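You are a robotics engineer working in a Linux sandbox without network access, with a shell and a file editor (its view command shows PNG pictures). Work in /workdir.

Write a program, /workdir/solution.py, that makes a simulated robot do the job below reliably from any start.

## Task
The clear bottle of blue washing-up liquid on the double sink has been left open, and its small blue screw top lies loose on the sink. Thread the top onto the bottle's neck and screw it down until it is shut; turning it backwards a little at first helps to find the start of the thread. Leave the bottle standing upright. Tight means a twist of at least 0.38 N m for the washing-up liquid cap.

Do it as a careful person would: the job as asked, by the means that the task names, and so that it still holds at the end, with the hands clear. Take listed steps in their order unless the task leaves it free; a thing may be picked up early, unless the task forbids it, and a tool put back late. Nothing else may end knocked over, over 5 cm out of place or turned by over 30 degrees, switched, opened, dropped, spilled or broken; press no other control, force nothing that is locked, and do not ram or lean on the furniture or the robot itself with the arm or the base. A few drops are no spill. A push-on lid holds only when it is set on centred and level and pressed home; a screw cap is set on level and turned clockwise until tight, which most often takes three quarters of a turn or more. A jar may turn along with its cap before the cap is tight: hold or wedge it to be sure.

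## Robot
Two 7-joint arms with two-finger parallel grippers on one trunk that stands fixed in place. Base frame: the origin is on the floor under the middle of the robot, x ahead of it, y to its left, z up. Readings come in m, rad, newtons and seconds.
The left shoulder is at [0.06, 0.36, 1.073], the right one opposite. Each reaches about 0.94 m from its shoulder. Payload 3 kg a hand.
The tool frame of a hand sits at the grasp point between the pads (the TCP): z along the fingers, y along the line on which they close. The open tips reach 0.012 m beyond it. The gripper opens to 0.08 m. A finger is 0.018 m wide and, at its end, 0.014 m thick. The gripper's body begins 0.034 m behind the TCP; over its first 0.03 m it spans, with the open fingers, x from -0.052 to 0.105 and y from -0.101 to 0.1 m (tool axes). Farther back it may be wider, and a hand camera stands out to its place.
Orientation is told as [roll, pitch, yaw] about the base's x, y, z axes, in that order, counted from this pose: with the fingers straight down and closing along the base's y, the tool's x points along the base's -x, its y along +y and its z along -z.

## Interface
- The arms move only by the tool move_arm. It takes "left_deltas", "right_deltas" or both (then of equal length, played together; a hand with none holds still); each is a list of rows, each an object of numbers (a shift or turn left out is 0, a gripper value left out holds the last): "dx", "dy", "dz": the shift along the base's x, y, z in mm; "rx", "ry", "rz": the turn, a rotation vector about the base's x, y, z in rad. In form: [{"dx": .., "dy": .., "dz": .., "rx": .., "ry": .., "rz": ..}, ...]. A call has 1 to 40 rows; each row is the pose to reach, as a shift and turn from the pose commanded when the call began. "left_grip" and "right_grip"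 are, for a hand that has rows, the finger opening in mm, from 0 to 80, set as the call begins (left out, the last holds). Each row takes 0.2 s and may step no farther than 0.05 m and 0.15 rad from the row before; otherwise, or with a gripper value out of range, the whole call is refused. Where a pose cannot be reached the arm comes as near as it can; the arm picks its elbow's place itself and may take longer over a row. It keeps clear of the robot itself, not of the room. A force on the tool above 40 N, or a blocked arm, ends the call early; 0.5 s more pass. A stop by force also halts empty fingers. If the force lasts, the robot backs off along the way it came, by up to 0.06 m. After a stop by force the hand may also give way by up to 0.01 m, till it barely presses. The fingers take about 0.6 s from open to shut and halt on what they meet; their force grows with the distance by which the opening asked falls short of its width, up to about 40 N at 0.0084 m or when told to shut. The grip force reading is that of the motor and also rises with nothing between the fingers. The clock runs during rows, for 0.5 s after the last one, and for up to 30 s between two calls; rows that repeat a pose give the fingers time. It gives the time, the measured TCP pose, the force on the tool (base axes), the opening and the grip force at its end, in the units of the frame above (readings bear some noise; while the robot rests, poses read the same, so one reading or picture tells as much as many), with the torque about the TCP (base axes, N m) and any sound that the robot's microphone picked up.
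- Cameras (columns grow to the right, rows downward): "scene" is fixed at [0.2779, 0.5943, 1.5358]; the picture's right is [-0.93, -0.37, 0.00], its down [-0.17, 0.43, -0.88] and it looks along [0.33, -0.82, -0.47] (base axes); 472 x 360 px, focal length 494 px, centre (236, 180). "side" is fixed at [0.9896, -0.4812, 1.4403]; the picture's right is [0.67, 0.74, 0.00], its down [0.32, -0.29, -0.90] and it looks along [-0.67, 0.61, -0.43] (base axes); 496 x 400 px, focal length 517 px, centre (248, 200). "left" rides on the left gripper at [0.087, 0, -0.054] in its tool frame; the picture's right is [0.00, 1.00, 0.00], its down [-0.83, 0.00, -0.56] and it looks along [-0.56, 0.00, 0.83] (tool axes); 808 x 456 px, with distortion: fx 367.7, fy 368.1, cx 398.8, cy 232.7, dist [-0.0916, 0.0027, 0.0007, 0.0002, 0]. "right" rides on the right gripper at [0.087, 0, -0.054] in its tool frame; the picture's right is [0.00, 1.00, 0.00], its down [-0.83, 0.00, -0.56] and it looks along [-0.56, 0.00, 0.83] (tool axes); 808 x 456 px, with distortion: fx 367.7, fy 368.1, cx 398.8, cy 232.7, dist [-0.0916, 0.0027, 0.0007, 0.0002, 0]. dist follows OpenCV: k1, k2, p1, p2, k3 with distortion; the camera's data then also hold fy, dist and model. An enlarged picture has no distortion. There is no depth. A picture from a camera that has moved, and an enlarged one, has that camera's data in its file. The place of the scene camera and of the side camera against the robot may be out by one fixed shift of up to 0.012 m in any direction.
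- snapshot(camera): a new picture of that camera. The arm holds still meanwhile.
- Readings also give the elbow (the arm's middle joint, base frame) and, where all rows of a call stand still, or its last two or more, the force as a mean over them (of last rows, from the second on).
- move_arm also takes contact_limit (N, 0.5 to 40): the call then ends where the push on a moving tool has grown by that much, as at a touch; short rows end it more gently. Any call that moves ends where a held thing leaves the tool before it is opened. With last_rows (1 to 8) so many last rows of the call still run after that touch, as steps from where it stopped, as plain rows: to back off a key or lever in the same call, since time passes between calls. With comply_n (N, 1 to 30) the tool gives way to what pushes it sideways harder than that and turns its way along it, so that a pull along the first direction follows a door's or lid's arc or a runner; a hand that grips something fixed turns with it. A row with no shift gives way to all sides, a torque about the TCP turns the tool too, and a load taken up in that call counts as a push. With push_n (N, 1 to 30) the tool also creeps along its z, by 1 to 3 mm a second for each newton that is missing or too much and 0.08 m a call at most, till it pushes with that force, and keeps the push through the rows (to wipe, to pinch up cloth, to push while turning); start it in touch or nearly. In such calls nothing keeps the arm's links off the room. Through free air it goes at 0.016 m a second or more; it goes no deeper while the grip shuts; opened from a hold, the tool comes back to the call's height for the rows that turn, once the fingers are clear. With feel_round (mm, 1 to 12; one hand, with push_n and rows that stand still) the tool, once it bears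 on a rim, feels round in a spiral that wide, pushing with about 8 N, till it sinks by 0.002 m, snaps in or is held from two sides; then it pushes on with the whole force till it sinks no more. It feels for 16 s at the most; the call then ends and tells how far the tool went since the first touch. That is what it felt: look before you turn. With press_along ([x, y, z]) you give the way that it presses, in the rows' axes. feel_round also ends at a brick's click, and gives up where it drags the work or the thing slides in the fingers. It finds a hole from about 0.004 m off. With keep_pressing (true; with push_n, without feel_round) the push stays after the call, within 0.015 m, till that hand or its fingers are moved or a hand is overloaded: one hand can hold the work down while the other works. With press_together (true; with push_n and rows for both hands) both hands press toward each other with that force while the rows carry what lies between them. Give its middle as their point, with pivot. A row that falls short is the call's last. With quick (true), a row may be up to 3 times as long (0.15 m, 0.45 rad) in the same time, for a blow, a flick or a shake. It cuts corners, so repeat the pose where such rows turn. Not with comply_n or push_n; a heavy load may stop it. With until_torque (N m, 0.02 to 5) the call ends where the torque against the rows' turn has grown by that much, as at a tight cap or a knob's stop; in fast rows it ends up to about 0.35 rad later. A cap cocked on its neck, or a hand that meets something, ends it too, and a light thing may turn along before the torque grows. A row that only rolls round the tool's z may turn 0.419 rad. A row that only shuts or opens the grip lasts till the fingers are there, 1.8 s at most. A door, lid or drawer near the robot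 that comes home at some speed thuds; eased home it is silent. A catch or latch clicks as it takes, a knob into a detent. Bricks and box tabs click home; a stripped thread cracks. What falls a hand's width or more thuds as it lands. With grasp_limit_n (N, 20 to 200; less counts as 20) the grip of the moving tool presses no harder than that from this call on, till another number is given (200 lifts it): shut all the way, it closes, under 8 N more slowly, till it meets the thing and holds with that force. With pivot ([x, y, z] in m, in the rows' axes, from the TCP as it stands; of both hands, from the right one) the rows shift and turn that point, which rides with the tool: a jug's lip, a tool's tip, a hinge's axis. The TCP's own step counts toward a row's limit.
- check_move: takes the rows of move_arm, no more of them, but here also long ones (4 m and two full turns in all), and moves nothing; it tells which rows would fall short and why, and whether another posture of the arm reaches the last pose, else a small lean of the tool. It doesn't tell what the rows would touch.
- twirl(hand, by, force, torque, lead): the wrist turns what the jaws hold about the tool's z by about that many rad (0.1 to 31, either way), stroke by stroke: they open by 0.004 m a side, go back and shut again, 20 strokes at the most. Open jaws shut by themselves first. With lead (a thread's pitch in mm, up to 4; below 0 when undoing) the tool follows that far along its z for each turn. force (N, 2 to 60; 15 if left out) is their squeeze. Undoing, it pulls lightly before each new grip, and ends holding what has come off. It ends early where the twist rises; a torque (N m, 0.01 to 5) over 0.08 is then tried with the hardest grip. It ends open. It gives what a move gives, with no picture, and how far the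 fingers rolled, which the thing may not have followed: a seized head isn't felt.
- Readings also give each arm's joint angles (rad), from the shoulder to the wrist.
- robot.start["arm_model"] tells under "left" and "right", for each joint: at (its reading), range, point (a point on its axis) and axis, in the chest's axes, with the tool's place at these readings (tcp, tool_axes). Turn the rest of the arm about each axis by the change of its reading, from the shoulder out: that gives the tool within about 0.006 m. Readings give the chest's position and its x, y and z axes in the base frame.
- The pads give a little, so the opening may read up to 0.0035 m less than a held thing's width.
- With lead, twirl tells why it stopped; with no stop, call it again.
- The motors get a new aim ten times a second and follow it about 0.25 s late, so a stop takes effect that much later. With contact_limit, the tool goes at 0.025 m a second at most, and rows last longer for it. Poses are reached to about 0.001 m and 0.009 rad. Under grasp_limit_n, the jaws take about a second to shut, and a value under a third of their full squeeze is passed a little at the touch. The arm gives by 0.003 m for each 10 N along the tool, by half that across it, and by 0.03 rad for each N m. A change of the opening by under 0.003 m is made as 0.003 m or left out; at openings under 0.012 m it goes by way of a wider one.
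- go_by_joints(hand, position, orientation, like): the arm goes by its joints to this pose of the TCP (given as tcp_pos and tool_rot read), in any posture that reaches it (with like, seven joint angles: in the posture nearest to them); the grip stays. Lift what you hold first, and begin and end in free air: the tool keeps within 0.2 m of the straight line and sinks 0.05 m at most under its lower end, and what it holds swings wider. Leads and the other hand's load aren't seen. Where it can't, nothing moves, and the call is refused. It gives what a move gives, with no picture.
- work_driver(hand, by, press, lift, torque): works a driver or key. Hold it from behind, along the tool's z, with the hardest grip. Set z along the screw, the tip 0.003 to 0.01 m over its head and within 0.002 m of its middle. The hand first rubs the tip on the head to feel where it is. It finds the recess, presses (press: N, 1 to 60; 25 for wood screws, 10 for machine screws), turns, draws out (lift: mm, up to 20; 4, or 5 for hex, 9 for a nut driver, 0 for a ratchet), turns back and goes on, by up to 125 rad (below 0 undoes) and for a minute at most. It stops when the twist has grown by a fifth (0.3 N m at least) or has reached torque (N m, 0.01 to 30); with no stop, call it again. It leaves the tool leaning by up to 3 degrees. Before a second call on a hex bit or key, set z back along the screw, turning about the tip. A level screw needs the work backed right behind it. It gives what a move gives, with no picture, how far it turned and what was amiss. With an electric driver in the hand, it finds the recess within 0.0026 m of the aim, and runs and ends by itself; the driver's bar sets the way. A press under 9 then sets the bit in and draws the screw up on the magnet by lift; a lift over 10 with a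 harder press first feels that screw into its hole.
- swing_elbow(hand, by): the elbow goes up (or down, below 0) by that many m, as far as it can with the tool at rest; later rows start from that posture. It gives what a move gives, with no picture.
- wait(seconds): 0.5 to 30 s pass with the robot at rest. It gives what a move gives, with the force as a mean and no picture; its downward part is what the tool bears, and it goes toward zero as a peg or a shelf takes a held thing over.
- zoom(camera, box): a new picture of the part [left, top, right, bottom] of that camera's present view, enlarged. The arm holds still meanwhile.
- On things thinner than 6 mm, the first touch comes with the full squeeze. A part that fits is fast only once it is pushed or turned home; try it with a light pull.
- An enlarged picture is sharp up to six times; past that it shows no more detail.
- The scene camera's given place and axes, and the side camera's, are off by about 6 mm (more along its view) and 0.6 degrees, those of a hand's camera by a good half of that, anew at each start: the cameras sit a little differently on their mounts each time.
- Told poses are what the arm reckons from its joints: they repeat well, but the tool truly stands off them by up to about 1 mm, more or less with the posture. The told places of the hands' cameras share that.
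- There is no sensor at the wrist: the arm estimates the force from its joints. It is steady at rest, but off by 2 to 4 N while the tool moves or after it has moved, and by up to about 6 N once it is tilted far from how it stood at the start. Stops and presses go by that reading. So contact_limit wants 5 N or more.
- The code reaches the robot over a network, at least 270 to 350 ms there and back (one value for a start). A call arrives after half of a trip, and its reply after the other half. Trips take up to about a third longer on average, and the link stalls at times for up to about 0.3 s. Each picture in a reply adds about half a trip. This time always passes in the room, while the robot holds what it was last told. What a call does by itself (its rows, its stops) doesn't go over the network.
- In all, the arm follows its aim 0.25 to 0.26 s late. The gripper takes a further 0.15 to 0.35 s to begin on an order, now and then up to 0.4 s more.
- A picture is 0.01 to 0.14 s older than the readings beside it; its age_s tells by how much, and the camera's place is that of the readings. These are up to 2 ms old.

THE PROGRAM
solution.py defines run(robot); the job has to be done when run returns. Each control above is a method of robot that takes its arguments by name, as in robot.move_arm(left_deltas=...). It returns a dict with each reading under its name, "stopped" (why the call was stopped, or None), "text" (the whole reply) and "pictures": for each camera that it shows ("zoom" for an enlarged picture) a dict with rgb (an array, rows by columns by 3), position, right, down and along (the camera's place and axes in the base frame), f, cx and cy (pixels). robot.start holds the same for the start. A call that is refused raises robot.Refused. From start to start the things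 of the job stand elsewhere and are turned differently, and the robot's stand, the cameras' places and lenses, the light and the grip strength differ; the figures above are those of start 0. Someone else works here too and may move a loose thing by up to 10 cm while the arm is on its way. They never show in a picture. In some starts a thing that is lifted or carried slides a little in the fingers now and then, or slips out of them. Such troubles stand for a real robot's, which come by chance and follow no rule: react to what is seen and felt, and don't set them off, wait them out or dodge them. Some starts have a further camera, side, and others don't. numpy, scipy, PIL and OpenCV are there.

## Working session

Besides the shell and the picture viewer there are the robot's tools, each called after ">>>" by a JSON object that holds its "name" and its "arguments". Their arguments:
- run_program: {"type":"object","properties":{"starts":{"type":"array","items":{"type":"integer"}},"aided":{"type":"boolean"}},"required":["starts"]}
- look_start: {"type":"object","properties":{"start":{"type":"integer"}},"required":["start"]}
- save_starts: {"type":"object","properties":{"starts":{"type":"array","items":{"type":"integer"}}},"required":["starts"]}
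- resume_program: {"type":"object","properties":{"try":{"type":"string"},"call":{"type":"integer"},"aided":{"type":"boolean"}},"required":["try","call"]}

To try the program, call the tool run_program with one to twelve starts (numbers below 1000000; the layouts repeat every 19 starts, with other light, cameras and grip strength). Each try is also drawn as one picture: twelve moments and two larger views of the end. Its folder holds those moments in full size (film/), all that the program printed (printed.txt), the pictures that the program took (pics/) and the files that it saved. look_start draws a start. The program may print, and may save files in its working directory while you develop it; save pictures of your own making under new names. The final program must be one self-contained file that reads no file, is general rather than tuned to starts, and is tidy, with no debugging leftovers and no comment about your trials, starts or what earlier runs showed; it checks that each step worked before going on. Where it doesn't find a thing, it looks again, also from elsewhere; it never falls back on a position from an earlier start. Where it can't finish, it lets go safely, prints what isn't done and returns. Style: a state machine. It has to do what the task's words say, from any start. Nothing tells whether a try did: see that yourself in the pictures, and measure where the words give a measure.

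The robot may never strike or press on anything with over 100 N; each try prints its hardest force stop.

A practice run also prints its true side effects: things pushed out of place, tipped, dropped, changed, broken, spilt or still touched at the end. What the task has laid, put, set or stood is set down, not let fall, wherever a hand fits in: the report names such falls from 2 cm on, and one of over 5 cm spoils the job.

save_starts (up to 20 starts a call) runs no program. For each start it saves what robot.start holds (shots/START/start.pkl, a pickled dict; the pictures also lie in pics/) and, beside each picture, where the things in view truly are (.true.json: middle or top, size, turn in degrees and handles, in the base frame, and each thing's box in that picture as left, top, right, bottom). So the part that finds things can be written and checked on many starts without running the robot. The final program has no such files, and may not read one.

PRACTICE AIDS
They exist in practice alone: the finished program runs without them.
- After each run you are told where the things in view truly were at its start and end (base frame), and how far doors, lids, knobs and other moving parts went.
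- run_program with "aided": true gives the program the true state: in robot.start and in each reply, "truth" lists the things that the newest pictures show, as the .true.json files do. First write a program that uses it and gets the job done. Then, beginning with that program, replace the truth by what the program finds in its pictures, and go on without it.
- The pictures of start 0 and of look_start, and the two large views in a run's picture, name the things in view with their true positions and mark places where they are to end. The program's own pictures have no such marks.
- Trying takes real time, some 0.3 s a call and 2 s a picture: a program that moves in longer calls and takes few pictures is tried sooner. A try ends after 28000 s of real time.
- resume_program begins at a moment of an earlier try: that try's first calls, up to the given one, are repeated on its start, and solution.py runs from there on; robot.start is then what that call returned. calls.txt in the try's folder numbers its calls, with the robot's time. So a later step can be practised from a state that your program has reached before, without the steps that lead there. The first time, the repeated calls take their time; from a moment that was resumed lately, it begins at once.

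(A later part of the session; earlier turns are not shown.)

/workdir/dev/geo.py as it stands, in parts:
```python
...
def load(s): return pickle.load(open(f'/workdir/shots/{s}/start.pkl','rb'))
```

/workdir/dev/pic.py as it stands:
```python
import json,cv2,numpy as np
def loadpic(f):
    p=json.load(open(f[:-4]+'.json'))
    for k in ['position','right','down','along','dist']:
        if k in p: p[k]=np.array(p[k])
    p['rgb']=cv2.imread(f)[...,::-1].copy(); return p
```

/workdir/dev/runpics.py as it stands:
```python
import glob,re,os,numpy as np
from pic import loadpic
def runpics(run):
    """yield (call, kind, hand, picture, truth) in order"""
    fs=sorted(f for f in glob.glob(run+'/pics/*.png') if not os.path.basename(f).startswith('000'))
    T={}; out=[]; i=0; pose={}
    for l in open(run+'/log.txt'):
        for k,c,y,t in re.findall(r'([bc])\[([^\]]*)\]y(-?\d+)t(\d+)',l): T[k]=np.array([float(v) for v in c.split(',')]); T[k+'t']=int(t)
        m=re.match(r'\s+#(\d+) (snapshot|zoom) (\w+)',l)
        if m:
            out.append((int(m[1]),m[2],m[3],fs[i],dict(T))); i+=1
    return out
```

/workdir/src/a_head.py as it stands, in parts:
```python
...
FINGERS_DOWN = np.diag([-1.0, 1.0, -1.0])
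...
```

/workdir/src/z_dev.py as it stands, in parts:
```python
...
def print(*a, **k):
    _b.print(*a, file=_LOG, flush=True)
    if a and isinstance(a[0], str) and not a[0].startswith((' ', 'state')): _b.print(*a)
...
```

>>> {"name": "run_program", "arguments": {"starts": [0,2,3,4,5,6,7,8,9,10,12,14], "aided": true}}

```text
start 0: the program ran to its end; ended at 112 s after 59 calls; force stops 0; side effects: washup liquid is still touched; washup liquid/cap is still touched; picture: runs/011_start0/film.png
truly, at the start (base frame, m): washing-up liquid middle [0.603, 0.02, 0.987], turned 177.0 degrees
truly, at the end (base frame, m): washing-up liquid middle [0.599, 0.088, 0.989], turned 178.0 degrees; washing-up liquid cap middle [0.599, 0.088, 1.096], turned 149.0 degrees
truly, parts that move: near sink tap knob turns from 0 (shut) to 90 (open) degrees: 0 at the start, 0 to 0 on the way, 0 at the end; near sink tap spout turns from -70 (shut) to 70 (open) degrees: -48 at the start, -48 to -48 on the way, -48 at the end
SUNK [-0.2  0.5 -1. ]
setback: the thread has not caught

start 2: the program ran to its end; ended at 158 s after 77 calls; force stops 0; side effects: none; picture: runs/011_start2/film.png
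truly, at the start (base frame, m): washing-up liquid middle [0.75, 0.07, 0.987], turned 180.0 degrees
truly, at the end (base frame, m): washing-up liquid middle [0.748, 0.069, 0.987], turned 177.0 degrees; washing-up liquid cap middle [0.748, 0.069, 1.094], turned 11.0 degrees
truly, parts that move: near sink tap knob turns from 0 (shut) to 90 (open) degrees: 0 at the start, 0 to 0 on the way, 0 at the end; near sink tap spout turns from -70 (shut) to 70 (open) degrees: -48 at the start, -48 to -48 on the way, -48 at the end
SUNK [-0.5 -0.2  0.2]
twist 0.58 N m after 0.74 turns
cap at [0.612  0.0621 1.1031] [0.6129 0.0626 1.081 ]
cap at [0.7486 0.0677 1.1033] [0.7502 0.0682 1.081 ]
done: the cap is tight and the bottle stands upright

start 3: the program ran to its end; ended at 87 s after 49 calls; force stops 0; side effects: washup liquid is still touched; washup liquid/cap is still touched; picture: runs/011_start3/film.png
truly, at the start (base frame, m): washing-up liquid middle [0.749, -0.03, 0.987], turned 180.0 degrees; washing-up liquid cap middle [0.65, -0.03, 0.885], turned 180.0 degrees
truly, at the end (base frame, m): washing-up liquid middle [0.683, -0.031, 0.989], turned -180.0 degrees; washing-up liquid cap middle [0.684, -0.032, 1.097], turned 147.0 degrees; near sink tap knob middle [1.004, 0.14, 1.13], turned to 0.0 degrees (shut 0.0, open 90.0); food scrap middle [0.829, 0.134, 0.637], turned 35.0 degrees; aluminium colander middle [0.792, -0.33, 0.723], turned 138.0 degrees; food scrap middle [0.86, 0.137, 0.637], turned -46.0 degrees; near sink tap spout middle [1.014, 0.185, 1.288], turned to -48.0 degrees (shut -70.0, open 70.0); food scrap middle [0.892, 0.136, 0.637], turned -51.0 degrees
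truly, parts that move: near sink tap knob turns from 0 (shut) to 90 (open) degrees: 0 at the start, 0 to 0 on the way, 0 at the end; far sink tap knob turns from 0 (shut) to 90 (open) degrees: 0 at the start, 0 to 0 on the way, 0 at the end; near sink tap spout turns from -70 (shut) to 70 (open) degrees: -48 at the start, -48 to -48 on the way, -48 at the end
SUNK [ 0.3 -0.2  0.1]
setback: the thread has not caught

start 4: the program ran to its end; ended at 164 s after 83 calls; force stops 0; side effects: none; picture: runs/011_start4/film.png
truly, at the start (base frame, m): washing-up liquid middle [0.553, 0.036, 0.987], turned 95.0 degrees
truly, at the end (base frame, m): washing-up liquid middle [0.555, 0.037, 0.987], turned 91.0 degrees; washing-up liquid cap middle [0.555, 0.037, 1.094], turned -54.0 degrees
truly, parts that move: near sink tap knob turns from 0 (shut) to 90 (open) degrees: 0 at the start, 0 to 0 on the way, 0 at the end; near sink tap spout turns from -70 (shut) to 70 (open) degrees: -48 at the start, -48 to -48 on the way, -48 at the end
SUNK [-0.7  0.3  0.4]
twist 0.70 N m after 0.78 turns
cap at [ 0.5451 -0.0652  1.104 ] [ 0.5451 -0.0655  1.081 ]
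cap at [0.5546 0.0365 1.1035] [0.5524 0.0358 1.081 ]
done: the cap is tight and the bottle stands upright

start 5: the program ran to its end; ended at 170 s after 80 calls; force stops 0; side effects: none; picture: runs/011_start5/film.png
truly, at the start (base frame, m): washing-up liquid middle [0.746, -0.03, 0.987], turned 180.0 degrees; washing-up liquid cap middle [0.65, -0.03, 0.885], turned -180.0 degrees
truly, at the end (base frame, m): washing-up liquid middle [0.744, -0.031, 0.987], turned 175.0 degrees
truly, parts that move: near sink tap knob turns from 0 (shut) to 90 (open) degrees: 0 at the start, 0 to 0 on the way, 0 at the end; near sink tap spout turns from -70 (shut) to 70 (open) degrees: -48 at the start, -48 to -48 on the way, -48 at the end
SUNK [ 3.1 -2.6 -0.1]
twist 0.72 N m after 0.80 turns
cap at [ 0.6819 -0.0341  1.1038] [ 0.6822 -0.0367  1.081 ]
cap at [ 0.7425 -0.0319  1.1025] [ 0.7451 -0.0293  1.081 ]
done: the cap is tight and the bottle stands upright

start 6: the program ran to its end; ended at 163 s after 83 calls; force stops 0; side effects: none; picture: runs/011_start6/film.png
truly, at the start (base frame, m): washing-up liquid middle [0.801, -0.03, 0.987], turned 180.0 degrees
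truly, at the end (base frame, m): washing-up liquid middle [0.801, -0.031, 0.987], turned -180.0 degrees
truly, parts that move: near sink tap knob turns from 0 (shut) to 90 (open) degrees: 0 at the start, 0 to 0 on the way, 0 at the end; near sink tap spout turns from -70 (shut) to 70 (open) degrees: -48 at the start, -48 to -48 on the way, -48 at the end
SUNK [-2.9 -0.7 -0.2]
twist 0.75 N m after 0.74 turns
cap at [ 0.6838 -0.0285  1.1036] [ 0.6836 -0.0326  1.081 ]
cap at [ 0.8011 -0.0319  1.1034] [ 0.8014 -0.0295  1.081 ]
done: the cap is tight and the bottle stands upright

start 7: the program ran to its end; ended at 155 s after 81 calls; force stops 0; side effects: none; picture: runs/011_start7/film.png
truly, at the start (base frame, m): washing-up liquid middle [0.755, 0.02, 0.987], turned 180.0 degrees; washing-up liquid cap middle [0.65, 0.02, 0.885], turned 180.0 degrees
truly, at the end (base frame, m): washing-up liquid middle [0.756, 0.018, 0.987], turned 180.0 degrees
truly, parts that move: near sink tap knob turns from 0 (shut) to 90 (open) degrees: 0 at the start, 0 to 0 on the way, 0 at the end; near sink tap spout turns from -70 (shut) to 70 (open) degrees: -48 at the start, -48 to -48 on the way, -48 at the end
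SUNK [-0.5 -0.4  0.3]
twist 0.57 N m after 0.75 turns
cap at [0.6535 0.0175 1.1039] [0.6515 0.016  1.081 ]
cap at [0.7565 0.0171 1.1027] [0.756  0.0195 1.081 ]
done: the cap is tight and the bottle stands upright

start 8: the program ran to its end; ended at 98 s after 52 calls; force stops 0; side effects: washup liquid is still touched; washup liquid/cap is still touched; picture: runs/011_start8/film.png
truly, at the start (base frame, m): washing-up liquid middle [0.804, 0.019, 0.987], turned 75.0 degrees; near sink tap spout middle [1.014, 0.235, 1.288], turned to -48.0 degrees (shut -70.0, open 70.0); near sink tap knob middle [1.004, 0.19, 1.13], turned to 0.0 degrees (shut 0.0, open 90.0); washing-up liquid cap middle [0.65, 0.02, 0.885], turned 180.0 degrees
truly, at the end (base frame, m): washing-up liquid middle [0.651, 0.021, 0.989], turned 75.0 degrees; washing-up liquid cap middle [0.651, 0.021, 1.097], turned 149.0 degrees; food scrap middle [0.829, 0.184, 0.637], turned 35.0 degrees; aluminium colander middle [0.792, -0.28, 0.723], turned 138.0 degrees; food scrap middle [0.86, 0.187, 0.637], turned -46.0 degrees
truly, parts that move: near sink tap spout turns from -70 (shut) to 70 (open) degrees: -48 at the start, -48 to -48 on the way, -48 at the end; near sink tap knob turns from 0 (shut) to 90 (open) degrees: 0 at the start, 0 to 0 on the way, 0 at the end
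SUNK [-0.3 -0.5 -0.9]
setback: the thread has not caught

start 9: the program ran to its end; ended at 87 s after 49 calls; force stops 0; side effects: washup liquid is still touched; washup liquid/cap is still touched; picture: runs/011_start9/film.png
truly, at the start (base frame, m): washing-up liquid middle [0.746, 0.07, 0.987], turned 180.0 degrees; far sink tap spout middle [0.994, -0.263, 1.362], turned to 0.0 degrees (shut -70.0, open 70.0)
truly, at the end (base frame, m): washing-up liquid middle [0.61, 0.071, 0.989], turned -179.0 degrees; washing-up liquid cap middle [0.61, 0.073, 1.097], turned 149.0 degrees; near sink tap knob middle [1.004, 0.24, 1.13], turned to 0.0 degrees (shut 0.0, open 90.0); food scrap middle [0.829, 0.234, 0.637], turned 35.0 degrees
truly, parts that move: far sink tap spout turns from -70 (shut) to 70 (open) degrees: 0 at the start, 0 to 0 on the way, 0 at the end; near sink tap knob turns from 0 (shut) to 90 (open) degrees: 0 at the start, 0 to 0 on the way, 0 at the end; far sink tap knob turns from 0 (shut) to 90 (open) degrees: 0 at the start, 0 to 0 on the way, 0 at the end; near sink tap spout turns from -70 (shut) to 70 (open) degrees: -48 at the start, -48 to -48 on the way, -48 at the end
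SUNK [ 0.4 -0.9 -0.4]
setback: the thread has not caught

start 10: the program ran to its end; ended at 102 s after 51 calls; force stops 0; side effects: washup liquid is still touched; washup liquid/cap is still touched; picture: runs/011_start10/film.png
truly, at the start (base frame, m): washing-up liquid middle [0.541, 0.117, 0.987], turned 79.0 degrees; washing-up liquid cap middle [0.65, 0.02, 0.885], turned 180.0 degrees; far sink tap knob middle [1.004, -0.313, 1.204], turned to 0.0 degrees (shut 0.0, open 90.0); far sink tap spout middle [0.994, -0.313, 1.362], turned to 0.0 degrees (shut -70.0, open 70.0)
truly, at the end (base frame, m): washing-up liquid middle [0.549, 0.141, 0.988], turned 79.0 degrees; washing-up liquid cap middle [0.55, 0.142, 1.096], turned 149.0 degrees
truly, parts that move: far sink tap knob turns from 0 (shut) to 90 (open) degrees: 0 at the start, 0 to 0 on the way, 0 at the end; far sink tap spout turns from -70 (shut) to 70 (open) degrees: 0 at the start, 0 to 0 on the way, 0 at the end; near sink tap knob turns from 0 (shut) to 90 (open) degrees: 0 at the start, 0 to 0 on the way, 0 at the end; near sink tap spout turns from -70 (shut) to 70 (open) degrees: -48 at the start, -48 to -48 on the way, -48 at the end
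SUNK [-0.3  0.3 -0.2]
setback: the thread has not caught

start 12: the program ran to its end; ended at 171 s after 83 calls; force stops 0; side effects: none; picture: runs/011_start12/film.png
truly, at the start (base frame, m): washing-up liquid middle [0.812, 0.017, 0.987], turned 87.0 degrees; washing-up liquid cap middle [0.65, 0.02, 0.885], turned 180.0 degrees; near sink tap spout middle [1.014, 0.235, 1.288], turned to -48.0 degrees (shut -70.0, open 70.0)
truly, at the end (base frame, m): washing-up liquid middle [0.804, 0.021, 0.987], turned 82.0 degrees
truly, parts that move: near sink tap spout turns from -70 (shut) to 70 (open) degrees: -48 at the start, -48 to -48 on the way, -48 at the end; near sink tap knob turns from 0 (shut) to 90 (open) degrees: 0 at the start, 0 to 0 on the way, 0 at the end
SUNK [-0.3  0.5 -0.1]
twist 0.59 N m after 0.74 turns
cap at [0.6535 0.0173 1.1046] [0.6516 0.0147 1.081 ]
cap at [0.8049 0.0223 1.1037] [0.8128 0.016  1.081 ]
done: the cap is tight and the bottle stands upright

start 14: the program ran to its end; ended at 135 s after 68 calls; force stops 0; side effects: washup liquid is still touched; washup liquid/cap is still touched; picture: runs/011_start14/film.png
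truly, at the start (base frame, m): washing-up liquid middle [0.716, 0.014, 0.987], turned 178.0 degrees
truly, at the end (base frame, m): washing-up liquid middle [0.649, 0.017, 0.989], turned -179.0 degrees; washing-up liquid cap middle [0.649, 0.017, 1.097], turned 148.0 degrees; near sink tap knob middle [1.004, 0.19, 1.13], turned to 0.0 degrees (shut 0.0, open 90.0); food scrap middle [0.829, 0.184, 0.637], turned 35.0 degrees; aluminium colander middle [0.792, -0.28, 0.723], turned 138.0 degrees; food scrap middle [0.86, 0.187, 0.637], turned -46.0 degrees
truly, parts that move: near sink tap knob turns from 0 (shut) to 90 (open) degrees: 0 at the start, 0 to 0 on the way, 0 at the end; near sink tap spout turns from -70 (shut) to 70 (open) degrees: -48 at the start, -48 to -48 on the way, -48 at the end
SUNK [-0.2 -0.3 -0.5]
setback: the thread has not caught
```

```bash
cd /workdir; for s in 0 3 8 9 10 14 2; do echo == $s; grep -A5 -m1 "SUNK" runs/011_start$s/log.txt | cut -c1-330 | grep '#'; done; for s in 5 6; do grep -B14 -m1 SUNK runs/011_start$s/log.txt | cut -c1-420; done
```

```text
== 0
  #57 105.0 move r {'push_n': 5,'until_torque': 0.15} [0.5987,0.0857,1.1008] [0.001,-0.005,1.66] w0.0286 Fz-0.4 Tz0.2,-0.06 | b[0.598,0.087,0.988]y178t0 c[0.598,0.086,1.097]y-85t0 stopped in row 4 (right hand): the torque grew by the amount asked; the commanded pose is now the measured one
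  #58 109.7 move r {'push_n': 5,'until_torque': 0.3} [0.5998,0.0882,1.0994] [-0.003,-0.004,-0.539] w0.0286 Fz4.6 Tz-0.22,0.11 | b[0.599,0.088,0.988]y178t0 c[0.599,0.089,1.095]y149t0
  #59 111.3 move r {'contact_limit': 6} [0.5997,0.088,1.1003] [-0.005,-0.005,-0.539] w0.0286 Fz-4.6 Tz-0.13,0.05 | b[0.599,0.088,0.989]y178t0 c[0.599,0.088,1.096]y149t0
== 3
  #47 80.2 move r {'push_n': 5,'until_torque': 0.15} [0.683,-0.0308,1.1038] [0.003,-0.007,1.621] w0.0286 Fz1.3 Tz0.06,0.21 | b[0.682,-0.032,0.988]y-180t0 c[0.683,-0.032,1.097]y-87t0 stopped in row 2 (right hand): the torque grew by the amount asked; the commanded pose is now the measured one
  #48 85.1 move r {'push_n': 5,'until_torque': 0.3} [0.6863,-0.0321,1.1023] [-0.004,-0.004,-0.581] w0.0286 Fz2.9 Tz0.04,0.2 | b[0.683,-0.031,0.988]y-179t1 c[0.685,-0.031,1.095]y147t1
  #49 86.7 move r {'contact_limit': 6} [0.6861,-0.0323,1.1038] [-0.002,-0.004,-0.581] w0.0286 Fz-5.7 Tz0.04,0.16 | b[0.683,-0.031,0.989]y-180t1 c[0.684,-0.032,1.097]y147t1
== 8
  #50 90.0 move r {'push_n': 5,'until_torque': 0.15} [0.6506,0.0209,1.1011] [0.005,-0.005,1.66] w0.0286 Fz1.4 Tz0.09,-0.23 | b[0.65,0.019,0.988]y75t0 c[0.651,0.019,1.097]y-85t0 stopped in row 4 (right hand): the torque grew by the amount asked; the commanded pose is now the measured one
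  #51 95.8 move r {'push_n': 5,'until_torque': 0.3} [0.6541,0.0201,1.0998] [-0.002,-0.002,-0.534] w0.0286 Fz2.3 Tz-0.15,-0.13 | b[0.651,0.021,0.988]y75t0 c[0.652,0.021,1.095]y149t0
  #52 97.5 move r {'contact_limit': 6} [0.6535,0.0198,1.1011] [0.0,-0.003,-0.536] w0.0286 Fz-5.4 Tz-0.04,-0.15 | b[0.651,0.021,0.989]y75t0 c[0.651,0.021,1.097]y149t0
== 9
  #47 79.7 move r {'push_n': 5,'until_torque': 0.15} [0.608,0.0706,1.1035] [-0.005,-0.017,1.656] w0.0284 Fz0.8 Tz-0.2,-0.22 | b[0.609,0.07,0.988]y-179t1 c[0.608,0.069,1.097]y-85t1 stopped in row 3 (right hand): the torque grew by the amount asked; the commanded pose is now the measured one
  #48 85.1 move r {'push_n': 5,'until_torque': 0.3} [0.6111,0.0718,1.102] [-0.003,-0.013,-0.545] w0.0284 Fz4.1 Tz-0.35,-0.14 | b[0.61,0.072,0.988]y-179t0 c[0.61,0.073,1.095]y149t1
  #49 86.7 move r {'contact_limit': 6} [0.611,0.0725,1.1032] [-0.01,-0.014,-0.545] w0.0284 Fz-3.7 Tz-0.33,-0.06 | b[0.61,0.071,0.989]y-179t1 c[0.61,0.073,1.097]y149t1
== 10
  #49 92.1 move r {'push_n': 5,'until_torque': 0.15} [0.5487,0.1409,1.1021] [0.004,-0.002,1.664] w0.0285 Fz-0.3 Tz0.25,-0.31 | b[0.549,0.14,0.988]y79t0 c[0.549,0.14,1.097]y-85t0 stopped in row 4 (right hand): the torque grew by the amount asked; the commanded pose is now the measured one
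  #50 99.6 move r {'push_n': 5,'until_torque': 0.3} [0.5512,0.1413,1.1009] [-0.002,0.0,-0.534] w0.0285 Fz5.5 Tz0.14,0.0 | b[0.549,0.142,0.988]y79t0 c[0.55,0.142,1.095]y149t0
  #51 101.3 move r {'contact_limit': 6} [0.5511,0.1411,1.1018] [-0.003,-0.002,-0.534] w0.0285 Fz-4.1 Tz0.13,-0.09 | b[0.549,0.141,0.988]y79t0 c[0.55,0.142,1.096]y149t0
== 14
  #66 128.3 move r {'push_n': 5,'until_torque': 0.15} [0.6478,0.0161,1.1015] [0.0,0.016,1.654] w0.0285 Fz1.4 Tz-0.39,0.29 | b[0.648,0.015,0.988]y-179t0 c[0.648,0.015,1.097]y-85t0 stopped in row 4 (right hand): the torque grew by the amount asked; the commanded pose is now the measured one
  #67 133.0 move r {'push_n': 5,'until_torque': 0.3} [0.6495,0.0174,1.0998] [-0.01,0.014,-0.55] w0.0285 Fz4.5 Tz-0.34,0.18 | b[0.649,0.017,0.988]y-179t1 c[0.649,0.018,1.095]y148t0
  #68 134.7 move r {'contact_limit': 6} [0.6492,0.017,1.1011] [-0.009,0.012,-0.55] w0.0285 Fz-4.1 Tz-0.41,0.14 | b[0.649,0.017,0.989]y-179t0 c[0.649,0.017,1.097]y148t0
== 2
  #47 84.9 move r {'push_n': 5,'until_torque': 0.15} [0.6136,0.0612,1.104] [-0.002,-0.002,1.663] w0.0286 Fz1.1 Tz-0.05,-0.1 | b[0.613,0.063,0.988]y178t0 c[0.613,0.063,1.097]y-85t0 stopped in row 4 (right hand): the torque grew by the amount asked; the commanded pose is now the measured one
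  #48 89.7 move r {'push_n': 5,'until_torque': 0.3} [0.6111,0.0635,1.1025] [0.004,-0.002,-0.531] w0.0286 Fz6.5 Tz-0.01,-0.12 | b[0.613,0.063,0.988]y178t0 c[0.612,0.063,1.095]y150t0
  #49 91.5 move r {'contact_limit': 6} [0.6108,0.0625,1.103] [0.005,-0.002,-0.532] w0.0286 Fz-0.8 Tz-0.07,-0.16 | b[0.612,0.062,0.988]y178t0 c[0.612,0.062,1.096]y150t0 stopped in row 4 (right hand): the force on the tool changed by as much as was asked; the commanded pose now lies on the row's line, as far along as the tool got
  #39 66.6 move l {} [0.6796,-0.0318,0.9931] [2.772,1.567,-1.931] w0.072 Fz1.5 Tz-0.45,0.08 | b[0.682,-0.034,0.987]y179t0 c[0.552,-0.236,1.138]y-89t0
  #40 68.9 move l {'grip': 0.0} [0.6796,-0.0318,0.9931] [2.461,1.567,-2.239] w0.063 Fz1.4 Tz-0.4,0.08 | b[0.68,-0.034,0.988]y179t1 c[0.552,-0.236,1.138]y-89t0
state: set_cap
  #41 71.8 move r {} [0.6815,-0.0326,1.1497] [0.0,0.169,1.599] w0.0285 Fz-1.8 Tz-0.54,-0.11 | b[0.68,-0.034,0.988]y179t1 c[0.681,-0.034,1.142]y-88t10
  #42 zoom right
     held [-0.0042 -0.0002 -0.002  -0.009 ] share 0.86 true [ 0.0009  0.0005 -0.0032]
     collar [ 0.6789 -0.0322  1.0801]
  #43 73.8 move r {} [0.6781,-0.0364,1.1372] [-0.002,0.005,1.599] w0.0285 Fz-1.7 Tz-0.58,0.06 | b[0.68,-0.034,0.988]y179t1 c[0.678,-0.036,1.13]y-88t0
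  #44 zoom right
     held [-0.0037 -0.0002 -0.0015 -0.0036] share 0.84 true [-0.0004  0.0001 -0.0028]
     collar [ 0.6786 -0.0323  1.0794]
  #45 76.0 move r {} [0.6788,-0.0359,1.1217] [0.0,0.007,1.599] w0.0285 Fz0.2 Tz-0.56,0.12 | b[0.68,-0.034,0.988]y179t1 c[0.679,-0.036,1.115]y-88t0
  #46 78.0 move r {'contact_limit': 6} [0.6792,-0.0357,1.1172] [-0.004,0.002,1.599] w0.0285 Fz-0.2 Tz-0.57,-0.13 | b[0.68,-0.034,0.988]y179t1 c[0.679,-0.035,1.11]y-88t0 stopped in row 6 (right hand): the force on the tool changed by as much as was asked; the commanded pose now lies on the row's line, as far along as the tool got
  #47 96.4 move r {'push_n': 6,'feel_round': 5} [0.6811,-0.039,1.104] [0.002,-0.008,1.593] w0.0285 Fz7.1 Tz-0.59,0.02 | b[0.681,-0.036,0.988]y179t1 c[0.681,-0.038,1.097]y-89t1 the right tool went since the first touch: [0.0019, -0.0035, 0.0001]
SUNK [ 3.1 -2.6 -0.1]
  #41 72.8 move l {} [0.682,-0.0313,0.993] [-2.944,1.566,-1.374] w0.072 Fz1.1 Tz0.06,0.14 | b[0.682,-0.036,0.987]y-180t0 c[0.601,-0.233,1.141]y-89t0
  #42 74.7 move l {'grip': 0.0} [0.682,-0.0313,0.9931] [3.122,1.566,-1.59] w0.0629 Fz1.0 Tz0.0,0.15 | b[0.681,-0.036,0.988]y180t0 c[0.601,-0.233,1.141]y-89t0
state: set_cap
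  #43 77.2 move r {} [0.6825,-0.0365,1.1495] [0.0,0.01,1.602] w0.0286 Fz0.6 Tz0.11,0.07 | b[0.681,-0.036,0.988]y-180t0 c[0.682,-0.035,1.145]y-88t1
  #44 zoom right
     held [-0.0057 -0.0003 -0.005  -0.017 ] share 0.83 true [-0.0004 -0.0005 -0.0055]
     collar [ 0.6808 -0.0328  1.0799]
  #45 78.8 move r {} [0.6812,-0.0388,1.1347] [-0.002,0.01,1.602] w0.0286 Fz-0.3 Tz0.1,0.18 | b[0.681,-0.036,0.988]y180t0 c[0.681,-0.038,1.13]y-88t1
  #46 zoom right
     held [-0.0058  0.0004 -0.0049 -0.0059] share 0.88 true [-0.0008  0.0002 -0.0053]
     collar [ 0.6806 -0.0324  1.0798]
  #47 80.8 move r {} [0.681,-0.0378,1.119] [0.0,0.011,1.593] w0.0286 Fz1.3 Tz0.1,0.24 | b[0.681,-0.036,0.988]y180t0 c[0.681,-0.037,1.114]y-89t1
  #48 83.0 move r {'contact_limit': 6} [0.6822,-0.0384,1.1148] [-0.004,0.005,1.594] w0.0286 Fz0.7 Tz0.1,0.29 | b[0.681,-0.036,0.988]y180t0 c[0.682,-0.037,1.11]y-89t0 stopped in row 7 (right hand): the force on the tool changed by as much as was asked; the commanded pose now lies on the row's line, as far along as the tool got
  #49 89.2 move r {'push_n': 6,'feel_round': 5} [0.6819,-0.0353,1.1012] [0.0,0.01,1.594] w0.0286 Fz0.9 Tz-0.06,0.33 | b[0.681,-0.036,0.988]y180t1 c[0.681,-0.034,1.097]y-89t1 the right tool went since the first touch: [-0.0002, 0.0026, -0.0134] stopped in row 2 (right hand): it sank and bears again, or is held from two sides; the commanded pose is now the measured one
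SUNK [-2.9 -0.7 -0.2]
```

```bash
cd /workdir; for s in 5 6; do grep -E "saw|held" runs/011_start$s/log.txt | cut -c1-220; done; for s in 0 2 3 4 7 8 9 10 12 14; do echo $s; grep -E "held" runs/011_start$s/log.txt | cut -c1-220; done
python3 - <<'E'
from PIL import Image
import glob
ims=[]
for s in (5,6):
    fs=sorted(glob.glob(f'/workdir/runs/011_start{s}/pics/*zoom.png'))
    ims+=[Image.open(f) for f in fs[:3]]
w,h=ims[0].size
W=Image.new('RGB',(3*w,2*h))
for i,m in enumerate(ims): W.paste(m,((i%3)*w,(i//3)*h))
W.thumbnail((1800,1500)); W.save('/workdir/pics/z.png')
E
```

```text
     saw bottle by left [ 0.7467 -0.0273  1.0786] est [ 0.7445 -0.0252  1.081 ] err [-1.5  4.8] nis 1.7 moved True [ 0.27  0.25  0.86 -0.  ] [-0.   0.1 -0.4 -0.1 -0.1 -0.1]
     saw bottle by right [ 0.7477 -0.0311  1.0751] est [ 0.7458 -0.0304  1.0808] err [-0.2 -0.4] nis 1.3 moved False [ 0.29  0.27  0.85 -0.01] [ 1.   1.  -3.4 -1.3  1.9  0.7]
     saw cap by left [ 0.66   -0.04    0.8728] est [ 0.6503 -0.0303  0.895 ] err [ 0.3 -0.3] nis 1.2 moved True [ 0.56  1.   -0.02] [-0.9  0.1 -3.3 -0.3 -2.3  0.2]
     saw cap by right [ 0.6537 -0.0284  0.8799] est [ 0.6505 -0.0311  0.8949] err [ 0.5 -1.1] nis 0.4 moved False [ 0.58  0.98 -0.02] [ 1.1  1.  -3.5 -1.2  2.4  1.2]
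     saw bottle by left [ 0.738  -0.0233  1.085 ] est [ 0.7451 -0.0302  1.0809] err [-0.9 -0.2] nis 0.4 moved False [0.22 0.24 0.61 0.  ] [-0.6 -0.3 -4.2  0.1 -1.8 -1.1]
     saw cap by left [ 0.6517 -0.0378  0.8899] est [ 0.6495 -0.0307  0.8949] err [-0.5 -0.7] nis 0.2 moved False [ 0.54  1.   -0.01] [-0.5 -0.4 -4.5  0.6 -1.3 -1.2]
     saw bottle by right [ 0.7285 -0.0484  1.0936] est [ 0.7446 -0.0303  1.0809] err [-1.4 -0.3] nis 1.0 moved False [0.3  0.26 1.   0.01] [ 1.4  0.6 -3.3  0.6  2.8  1.3]
     saw cap by right [ 0.649  -0.0314  0.8974] est [ 0.649  -0.0306  0.8949] err [-1.  -0.6] nis 0.1 moved False [0.59 1.   0.  ] [ 1.5  0.5 -3.3  0.9  3.   1.4]
     saw bottle by right [ 0.7482 -0.0257  1.0777] est [ 0.7451 -0.0285  1.0809] err [-0.9  1.5] nis 1.0 moved False [ 0.3   0.29  0.95 -0.  ] [ 2.4  0.3 -4.   0.   2.9  2.6]
     saw cap by right [ 0.6512 -0.0268  0.8895] est [ 0.6496 -0.0287  0.8949] err [-0.4  1.3] nis 0.2 moved False [ 0.56  1.   -0.01] [ 2.6  0.4 -4.3  0.1  3.   2.9]
     saw bottle by right [ 0.7487 -0.0281  1.0789] est [ 0.7456 -0.0283  1.0809] err [-0.4  1.7] nis 0.4 moved False [ 0.29  0.27  0.84 -0.  ] [ 2.3  0.3 -4.4 -0.1  3.   3.7]
     saw cap by right [ 0.6504 -0.0289  0.8926] est [ 0.6497 -0.0288  0.8949] err [-0.3  1.2] nis 0.1 moved False [ 0.56  1.   -0.  ] [ 2.4  0.3 -4.4 -0.1  3.   3.6]
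     saw bottle by right [ 0.7486 -0.0281  1.0791] est [ 0.7457 -0.0282  1.0809] err [-0.3  1.8] nis 0.4 moved False [ 0.33  0.25  0.81 -0.  ] [ 2.3  0.2 -4.6 -0.2  2.9  3.8]
     saw cap by right [ 0.6497 -0.0287  0.8938] est [ 0.6497 -0.0288  0.8949] err [-0.3  1.2] nis 0.1 moved False [ 0.57  1.   -0.  ] [ 2.3  0.3 -4.6 -0.2  3.   3.7]
     saw cap by right [ 0.6502 -0.0285  0.8934] est [ 0.6496 -0.0287  0.8949] err [-0.4  1.3] nis 0.2 moved False [ 0.57  1.   -0.  ] [ 2.2  0.4 -4.7  0.1  3.2  3.9]
     saw cap by right [ 0.6498 -0.0282  0.8943] est [ 0.6496 -0.0286  0.8948] err [-0.4  1.4] nis 0.2 moved False [ 0.58  1.   -0.  ] [ 2.1  0.5 -4.8  0.4  3.6  4.2]
     held [ 0.0031  0.0018 -0.0047 -0.1651] share 0.79 true [-0.0002  0.0001 -0.0055]
     saw bottle by left [ 0.7436 -0.0306  1.0804] est [ 0.7453 -0.0285  1.0811] err [-0.7  1.5] nis 1.0 moved False [ 0.38  0.26  1.   -0.  ] [-1.1  0.2 -3.8  1.3  0.9 -1.1]
     saw bottle by left [ 0.7451 -0.0344  1.0785] est [ 0.7452 -0.0291  1.0812] err [-0.8  0.9] nis 2.3 moved False [ 0.37  0.28  0.96 -0.  ] [-1.5  0.3 -6.3  2.1  2.7 -1. ]
     held [-0.0042 -0.0002 -0.002  -0.009 ] share 0.86 true [ 0.0009  0.0005 -0.0032]
     held [-0.0037 -0.0002 -0.0015 -0.0036] share 0.84 true [-0.0004  0.0001 -0.0028]
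     saw bottle by right [ 0.7966 -0.0324  1.085 ] est [ 0.8009 -0.0305  1.081 ] err [-0.1 -0.5] nis 1.8 moved True [0.17 0.25 0.68 0.  ] [-0.  -0.1  0.6  0.3 -0.1 -0.1]
     saw cap by left [ 0.7062 -0.0387  0.8919] est [ 0.7045 -0.0372  0.895 ] err  nis 1.3 moved True [ 0.56  1.   -0.  ] [-0.   0.  -0.2 -0.1 -0.  -0. ]
     saw cap by right [ 0.7043 -0.0254  0.8889] est [ 0.702  -0.032   0.8951] err  nis 1.7 moved False [ 0.59  1.   -0.01] [-1.4  0.2  2.  -0.6 -3.2 -0.1]
     saw cap by left [ 0.7073 -0.041   0.889 ] est [ 0.7012 -0.0322  0.8952] err  nis 0.3 moved False [ 0.54  1.   -0.01] [ 1.2 -1.2  2.1  3.1  3.   0.6]
     saw cap by right [ 0.7054 -0.0299  0.8934] est [ 0.7016 -0.0313  0.8952] err  nis 0.5 moved False [ 0.57  1.   -0.  ] [-0.8  0.   3.2  0.4 -1.8 -0.8]
     saw bottle by left [ 0.7987 -0.0276  1.0836] est [ 0.8012 -0.0312  1.0808] err [ 0.2 -1.2] nis 0.6 moved False [0.4  0.28 1.   0.  ] [ 1.3 -0.6  3.4  3.1  4.4  1.4]
     saw cap by left [ 0.6994 -0.032   0.8936] est [ 0.7005 -0.0298  0.8954] err [0.5 0.2] nis 0.6 moved False [ 0.51  0.98 -0.  ] [ 1.9 -0.9  3.4  3.5  4.3  3. ]
     saw bottle by right [ 0.8036 -0.0249  1.0763] est [ 0.8009 -0.0293  1.0808] err [-0.1  0.7] nis 0.9 moved False [ 0.33  0.26  0.95 -0.  ] [-0.1 -0.5 -1.3  0.6 -0.7 -1.8]
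     saw cap by right [ 0.7004 -0.027   0.894 ] est [ 0.6999 -0.029   0.8954] err [-0.1  1. ] nis 0.1 moved False [ 0.6   0.98 -0.  ] [-0.3 -0.7 -1.6  0.6 -0.4 -2.1]
     saw bottle by right [ 0.8035 -0.0299  1.0784] est [ 0.8007 -0.0293  1.0808] err [-0.3  0.7] nis 0.3 moved False [ 0.33  0.24  0.97 -0.  ] [ 0.1 -0.7 -2.   0.7 -1.  -2.3]
     saw cap by right [ 0.6995 -0.0285  0.8922] est [ 0.6995 -0.0285  0.8953] err [-0.5  1.5] nis 0.6 moved False [ 0.56  1.   -0.  ] [ 0.1 -0.4 -1.5  0.7 -0.1 -3.4]
     saw bottle by right [ 0.8039 -0.029   1.0788] est [ 0.8008 -0.0289  1.0808] err [-0.2  1.1] nis 0.4 moved False [ 0.33  0.25  0.82 -0.  ] [ 0.1 -0.4 -1.9  0.6 -0.4 -3.3]
     saw cap by right [ 0.6993 -0.0281  0.8935] est [ 0.6994 -0.0283  0.8953] err [-0.6  1.7] nis 0.3 moved False [ 0.56  1.   -0.  ] [ 0.1 -0.3 -1.7  0.7  0.  -3.7]
     saw cap by right [ 0.7    -0.0291  0.8941] est [ 0.6993 -0.0285  0.8953] err [-0.7  1.5] nis 0.4 moved False [ 0.58  1.   -0.  ] [ 0.4 -0.3 -2.   0.8 -0.9 -4.2]
     saw cap by right [ 0.7004 -0.0291  0.8944] est [ 0.6993 -0.0286  0.8952] err [-0.7  1.4] nis 0.4 moved False [ 0.58  1.   -0.  ] [ 0.7 -0.5 -2.2  0.3 -1.7 -4.8]
     held [-0.0024  0.0014 -0.0045 -0.0058] share 0.80 true [-0.0006  0.0001 -0.0054]
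     saw bottle by left [ 0.8019 -0.0312  1.083 ] est [ 0.8012 -0.0293  1.0814] err [0.2 0.7] nis 2.2 moved False [0.4  0.25 1.   0.  ] [2.8 0.1 3.  5.7 3.5 4.2]
     saw bottle by left [ 0.8016 -0.0328  1.0807] est [ 0.8014 -0.0296  1.0815] err [0.4 0.4] nis 0.9 moved False [ 0.39  0.27  0.96 -0.  ] [2.8 0.6 1.7 6.6 3.7 4.2]
     held [-0.0057 -0.0003 -0.005  -0.017 ] share 0.83 true [-0.0004 -0.0005 -0.0055]
     held [-0.0058  0.0004 -0.0049 -0.0059] share 0.88 true [-0.0008  0.0002 -0.0053]
  #49 89.2 move r {'push_n': 6,'feel_round': 5} [0.6819,-0.0353,1.1012] [0.0,0.01,1.594] w0.0286 Fz0.9 Tz-0.06,0.33 | b[0.681,-0.036,0.988]y180t1 c[0.681,-0.034,1.097]y-89t1 the right tool went since the first touch: [-0
0
     held [-0.0021  0.0003 -0.0048  0.0122] share 0.88 true [ 0.0003  0.0004 -0.0057]
     held [-0.0022 -0.0012 -0.0039 -0.0007] share 0.88 true [-0.0012 -0.0002 -0.0055]
     held [-0.0016 -0.0014 -0.0051  0.0034] share 0.88 true [ 0.0004  0.0003 -0.0064]
2
     held [-0.0021 -0.0011 -0.0016  0.0034] share 0.87 true [-0.0017  0.0005 -0.0023]
     held [-0.0016  0.0008 -0.0024  0.0022] share 0.87 true [-0.0015  0.0008 -0.0032]
     held [-0.0018  0.0012 -0.002  -0.0026] share 0.87 true [-0.0015  0.0005 -0.0028]
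3
     held [ 0.0003 -0.0005 -0.0052 -0.0683] share 0.88 true [ 0.0017 -0.0002 -0.0054]
     held [ 0.0008 -0.0022 -0.0019  0.0049] share 0.92 true [ 0.002   0.0005 -0.0022]
     held [ 0.0017 -0.0022 -0.002   0.008 ] share 0.97 true [ 0.0025 -0.0004 -0.0025]
4
     held [-0.0015 -0.0003 -0.0048  0.0048] share 0.87 true [-0.      0.0001 -0.0052]
     held [-0.0012 -0.0001 -0.0033  0.0164] share 0.78 true [-0.0012  0.0006 -0.0034]
     held [-0.0011 -0.0001 -0.0035  0.017 ] share 0.78 true [-0.0001  0.0002 -0.0039]
7
     held [-0.0021  0.0004 -0.004   0.0014] share 0.86 true [ 0.002  -0.0004 -0.0045]
     held [ 0.0001 -0.0021 -0.0043  0.0003] share 0.81 true [ 0.0017  0.0005 -0.0054]
     held [-0.     -0.0023 -0.0039 -0.0008] share 0.84 true [ 0.0019  0.0007 -0.005 ]
8
     held [-0.0009  0.0001 -0.0049 -0.0141] share 0.94 true [ 0.0027 -0.0004 -0.0062]
     held [ 0.0008 -0.0019 -0.0042  0.0037] share 0.88 true [ 0.0026  0.0003 -0.0057]
     held [ 0.0009 -0.0016 -0.0042  0.01  ] share 0.92 true [ 0.0024  0.0003 -0.0059]
  #49 88.5 move r {'push_n': 6,'feel_round': 5} [0.6509,0.0212,1.1011] [0.007,-0.005,1.597] w0.0286 Fz1.6 Tz-0.01,-0.04 | b[0.651,0.02,0.988]y75t0 c[0.651,0.019,1.097]y-89t0 the right tool went since the first touch: [0.
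9
     held [-0.0022 -0.0002 -0.0022  0.0185] share 0.93 true [ 0.0018 -0.0003 -0.003 ]
     held [-0.0001 -0.0022 -0.0029  0.02  ] share 0.97 true [ 0.0016  0.     -0.0039]
     held [-0.0003 -0.0024 -0.0022  0.0223] share 0.96 true [ 0.0018 -0.     -0.0027]
10
     held [-0.0006 -0.0001 -0.004   0.0047] share 0.90 true [ 0.0012  0.0007 -0.0043]
     held [ 0.0008 -0.0015 -0.0047  0.0017] share 0.89 true [ 0.0011  0.0004 -0.005 ]
     held [ 0.0005 -0.0015 -0.0038 -0.    ] share 0.90 true [ 0.0007  0.0002 -0.0047]
12
     held [ 0.0012  0.0011 -0.0048 -0.1229] share 0.63 true [ 0.0014  0.0004 -0.0055]
     held [-0.0003 -0.0011 -0.003   0.0105] share 0.84 true [ 0.0015 -0.0005 -0.0033]
     held [-0.0003 -0.0012 -0.0032  0.0113] share 0.87 true [ 0.0001  0.0003 -0.0036]
14
     held [-0.0019  0.0009 -0.0035  0.0125] share 0.86 true [ 0.0002  0.0003 -0.0058]
     held [-0.0007 -0.0016 -0.0038 -0.0142] share 0.90 true [ 0.0014  0.0002 -0.006 ]
     held [-0.0007 -0.0017 -0.0041 -0.0118] share 0.92 true [ 0.0021 -0.0004 -0.0062]
```

View /workdir/pics/z.png

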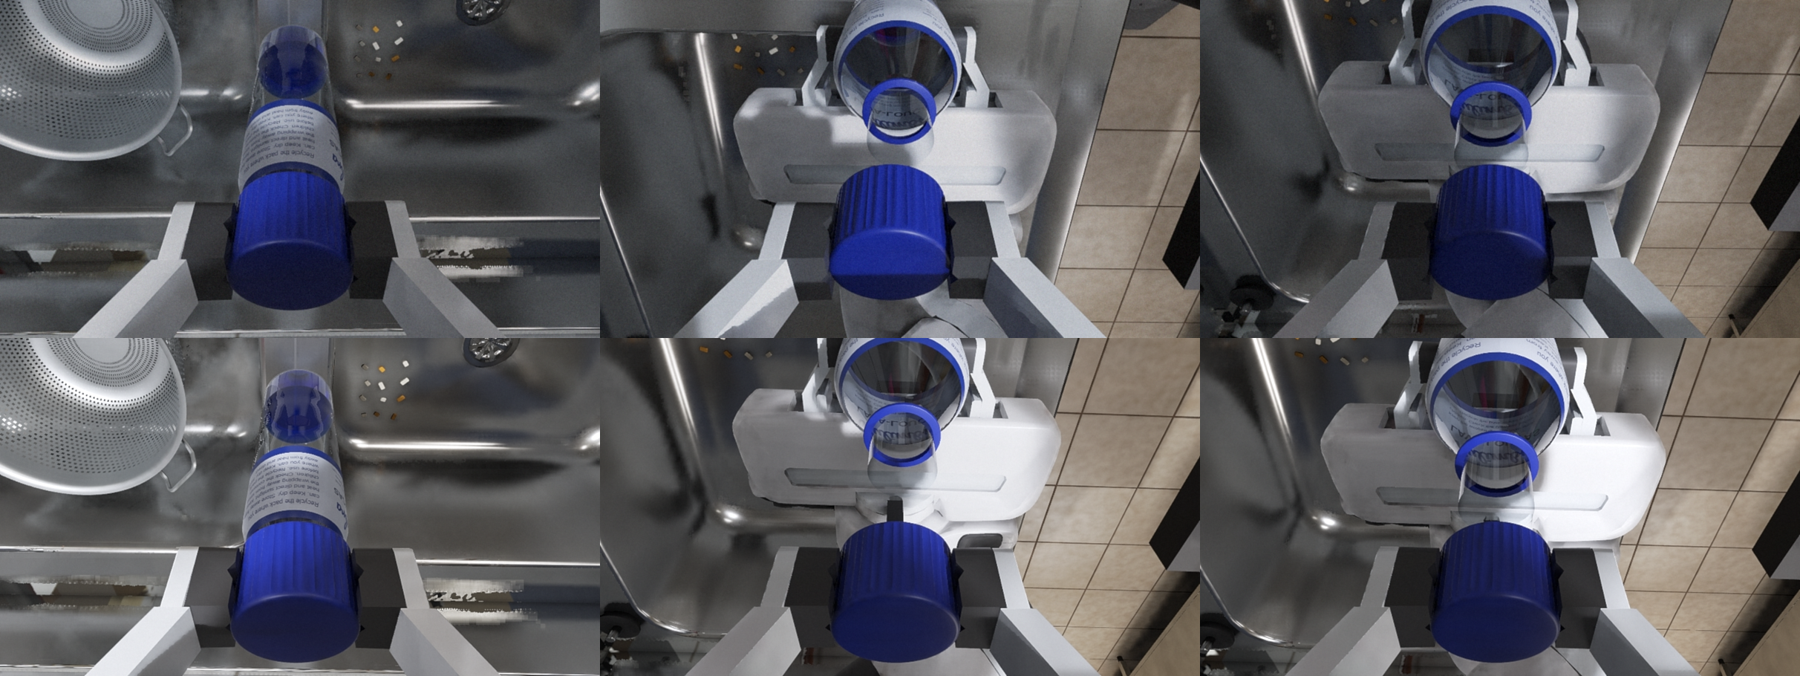

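```bash
cd /workdir; cat > dev/t_mount.py <<'E'
import sys,re,json; sys.path.insert(0,'/workdir/dev')
exec(open('/workdir/src/a_head.py').read())
from runpics import *
np.set_printoptions(precision=1,suppress=True,linewidth=200)
for run in sys.argv[1:]:
    print(run)
    pose={}; at={}
    for l in open(run+'/log.txt'):
        m=re.match(r'\s+#(\d+) [\d.]+ \w+ ([lr]) \{.*?\} (\[.*?\]) (\[.*?\])',l)
        if m: pose[m[2]]=(np.array(eval(m[3])),np.array(eval(m[4])))
        m=re.match(r'\s+#(\d+) (snapshot|zoom) (\w)',l)
        if m: at[int(m[1])]=pose.get(m[3])
    for n,kind,hand,f,T in runpics(run):
        p=json.load(open(f[:-4]+'.json'))
        if at[n] is None: continue
        tcp,rot=at[n]; A=Rotation.from_euler('xyz',rot).as_matrix()@FINGERS_DOWN
        d=np.array(p['position'])-tcp-A@[0.087,0,-0.054]
        C=np.array([p[k] for k in('right','down','along')])
        a=np.arctan2(0.56,0.83); N=np.array([[0,1,0],[-np.cos(a),0,-np.sin(a)],[-np.sin(a),0,np.cos(a)]])@A.T
        r=Rotation.from_matrix(C.T@N).as_rotvec()
        print(n,kind[:4],hand[0],'yaw%.1f pitch%.1f'%(rot[2],rot[1]),'base',d*1e3,'tool',d@A*1e3,'rot base',r*1e3,'tool',r@A*1e3)
E
python3 dev/t_mount.py runs/011_start7 runs/011_start6
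```

```text
runs/011_start7
3 snap l yaw-0.6 pitch0.0 base [ 1.9 -0.4 -0.3] tool [-1.7  0.8  0.3] rot base [-1.4 -2.8  2.2] tool [-0.6 -3.1 -2.1]
4 snap r yaw0.7 pitch-0.0 base [ 2.8  0.7 -2.3] tool [-2.6 -1.2  2.3] rot base [ 0.6 -3.3 -1.6] tool [ 1.5 -3.   1.6]
7 snap l yaw-0.6 pitch-0.0 base [ 0.5 -0.2 -0.4] tool [-0.5  0.1  0.4] rot base [-2.2 -2.9  1.4] tool [-0.  -3.7 -1.4]
8 snap r yaw0.7 pitch0.0 base [ 2.6  0.7 -2.3] tool [-2.5 -1.   2.3] rot base [ 1.4 -2.7  1.1] tool [ 0.6 -3.  -1.1]
12 snap r yaw1.2 pitch0.0 base [ 2.2  0.5 -3.1] tool [-1.2 -1.8  3.1] rot base [ 3.5 -0.2  0.8] tool [-1.1 -3.3 -0.8]
14 snap r yaw-0.1 pitch0.0 base [ 2.3  0.4 -2.2] tool [-2.2  0.6  2.2] rot base [-0.4 -3.2  1.5] tool [ 0.  -3.2 -1.4]
16 snap r yaw0.0 pitch-0.0 base [ 2.8  0.1 -2.2] tool [-2.8  0.1  2.2] rot base [-0.4 -3.   0.6] tool [ 0.4 -3.  -0.6]
18 snap r yaw0.0 pitch0.0 base [ 2.4 -0.  -1.9] tool [-2.4 -0.   1.9] rot base [ 0.3 -4.8  1.1] tool [-0.3 -4.8 -1.1]
20 snap r yaw0.0 pitch-0.0 base [ 2.5  0.2 -2.2] tool [-2.5  0.2  2.2] rot base [ 1.2 -4.1  1.3] tool [-1.2 -4.1 -1.3]
26 zoom r yaw0.0 pitch-0.0 base [ 2.5  0.3 -2.9] tool [-2.5  0.3  2.9] rot base [-0.5 -3.4  0.2] tool [ 0.5 -3.4 -0.2]
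29 snap l yaw-1.4 pitch1.6 base [ 0.3 -0.1 -0.6] tool [-0.6 -0.3  0.1] rot base [ 2.1 -0.7  2.3] tool [ 2.3 -2.1  0.7]
31 snap l yaw-0.6 pitch1.6 base [ 0.6 -0.  -0.1] tool [-0.1 -0.6  0. ] rot base [ 3.7 -0.7 -0.1] tool [-0.1 -3.7  0.8]
42 zoom r yaw1.6 pitch0.0 base [ 2.   0.6 -2.4] tool [-0.5 -2.   2.4] rot base [ 5.1 -1.   1.5] tool [ 1.1 -5.1 -1.5]
44 zoom r yaw1.6 pitch-0.0 base [ 2.1  0.7 -2.8] tool [-0.6 -2.2  2.8] rot base [ 4.6  2.1 -0.6] tool [-1.9 -4.6  0.6]
69 zoom r yaw1.3 pitch0.0 base [ 2.4  0.6 -2.6] tool [-1.2 -2.2  2.6] rot base [ 4.  -1.2 -0.4] tool [ 0.2 -4.2  0.4]
80 snap l yaw-1.3 pitch1.6 base [ 0.5 -0.2 -0.6] tool [-0.6 -0.5  0.1] rot base [ 2.2 -0.6  1.2] tool [ 1.2 -2.2  0.6]
runs/011_start6
3 snap l yaw-0.6 pitch0.0 base [ 0.3 -0.9 -0.1] tool [-0.8 -0.5  0.1] rot base [-1.5 -3.7  2.2] tool [-1.  -3.8 -2.2]
4 snap r yaw0.6 pitch-0.0 base [-0.9  2.3 -2.2] tool [-0.7  2.4  2.2] rot base [ 1.1 -2.5 -0.2] tool [ 0.6 -2.7  0.2]
7 snap l yaw-0.6 pitch-0.0 base [ 0.  -0.2 -0.2] tool [-0.2 -0.2  0.2] rot base [-3.  -3.4  1.3] tool [ 0.4 -4.5 -1.3]
8 snap r yaw0.7 pitch-0.0 base [-1.   2.1 -2.3] tool [-0.5  2.2  2.3] rot base [ 1.5 -3.6  1.1] tool [ 1.  -3.7 -1.1]
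10 snap l yaw-0.9 pitch0.0 base [-0.5 -0.2 -0.3] tool [ 0.1 -0.6  0.3] rot base [-3.3 -3.   2.6] tool [-0.3 -4.4 -2.6]
14 snap r yaw1.2 pitch0.0 base [-1.2  1.8 -2.1] tool [-1.3  1.8  2.1] rot base [ 3.3 -2.1  0.4] tool [ 0.7 -3.9 -0.4]
16 snap r yaw-0.1 pitch0.0 base [-0.9  1.4 -2.2] tool [1.  1.3 2.2] rot base [-0.5 -4.1  2.2] tool [ 0.1 -4.1 -2.2]
18 snap r yaw-0.0 pitch0.0 base [-1.   1.8 -1.9] tool [1.  1.8 1.9] rot base [ 0.1 -4.6  1. ] tool [-0.1 -4.6 -1. ]
20 snap r yaw0.0 pitch-0.0 base [-1.1  1.5 -2.1] tool [1.1 1.5 2.1] rot base [-1.  -5.4  0.2] tool [ 1.  -5.4 -0.2]
22 snap r yaw-0.0 pitch0.0 base [-1.   1.2 -2.2] tool [1.  1.2 2.2] rot base [-0.6 -5.3  1.2] tool [ 0.6 -5.3 -1.2]
28 zoom r yaw0.0 pitch0.0 base [-0.9  1.3 -2.5] tool [0.9 1.3 2.5] rot base [ 0.3 -5.2  0.6] tool [-0.2 -5.2 -0.6]
31 snap l yaw-2.0 pitch1.6 base [-0.5 -0.4 -0.2] tool [-0.2  0.5  0.4] rot base [ 0.9 -0.2  1.8] tool [ 1.8 -0.9  0.2]
33 snap l yaw-1.4 pitch1.6 base [-0.7  0.  -0. ] tool [-0.   0.7 -0. ] rot base [ 2.5 -0.7  2. ] tool [ 2.  -2.5  0.7]
44 zoom r yaw1.6 pitch0.0 base [-0.5  1.5 -2. ] tool [-1.5  0.4  2. ] rot base [ 3.3 -1.6  1. ] tool [ 1.7 -3.3 -1. ]
46 zoom r yaw1.6 pitch0.0 base [-1.2  1.8 -2.3] tool [-1.9  1.1  2.2] rot base [ 3.3 -0.4  0.8] tool [ 0.5 -3.3 -0.8]
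71 zoom r yaw1.4 pitch0.0 base [-1.1  1.8 -1.6] tool [-1.6  1.4  1.6] rot base [ 4.1 -0.5  1.9] tool [-0.2 -4.2 -1.9]
82 snap l yaw2.2 pitch1.6 base [-0.4 -0.2 -0.8] tool [-0.8  0.4  0.2] rot base [3.1 0.  0.7] tool [ 0.7 -3.1 -0. ]
```

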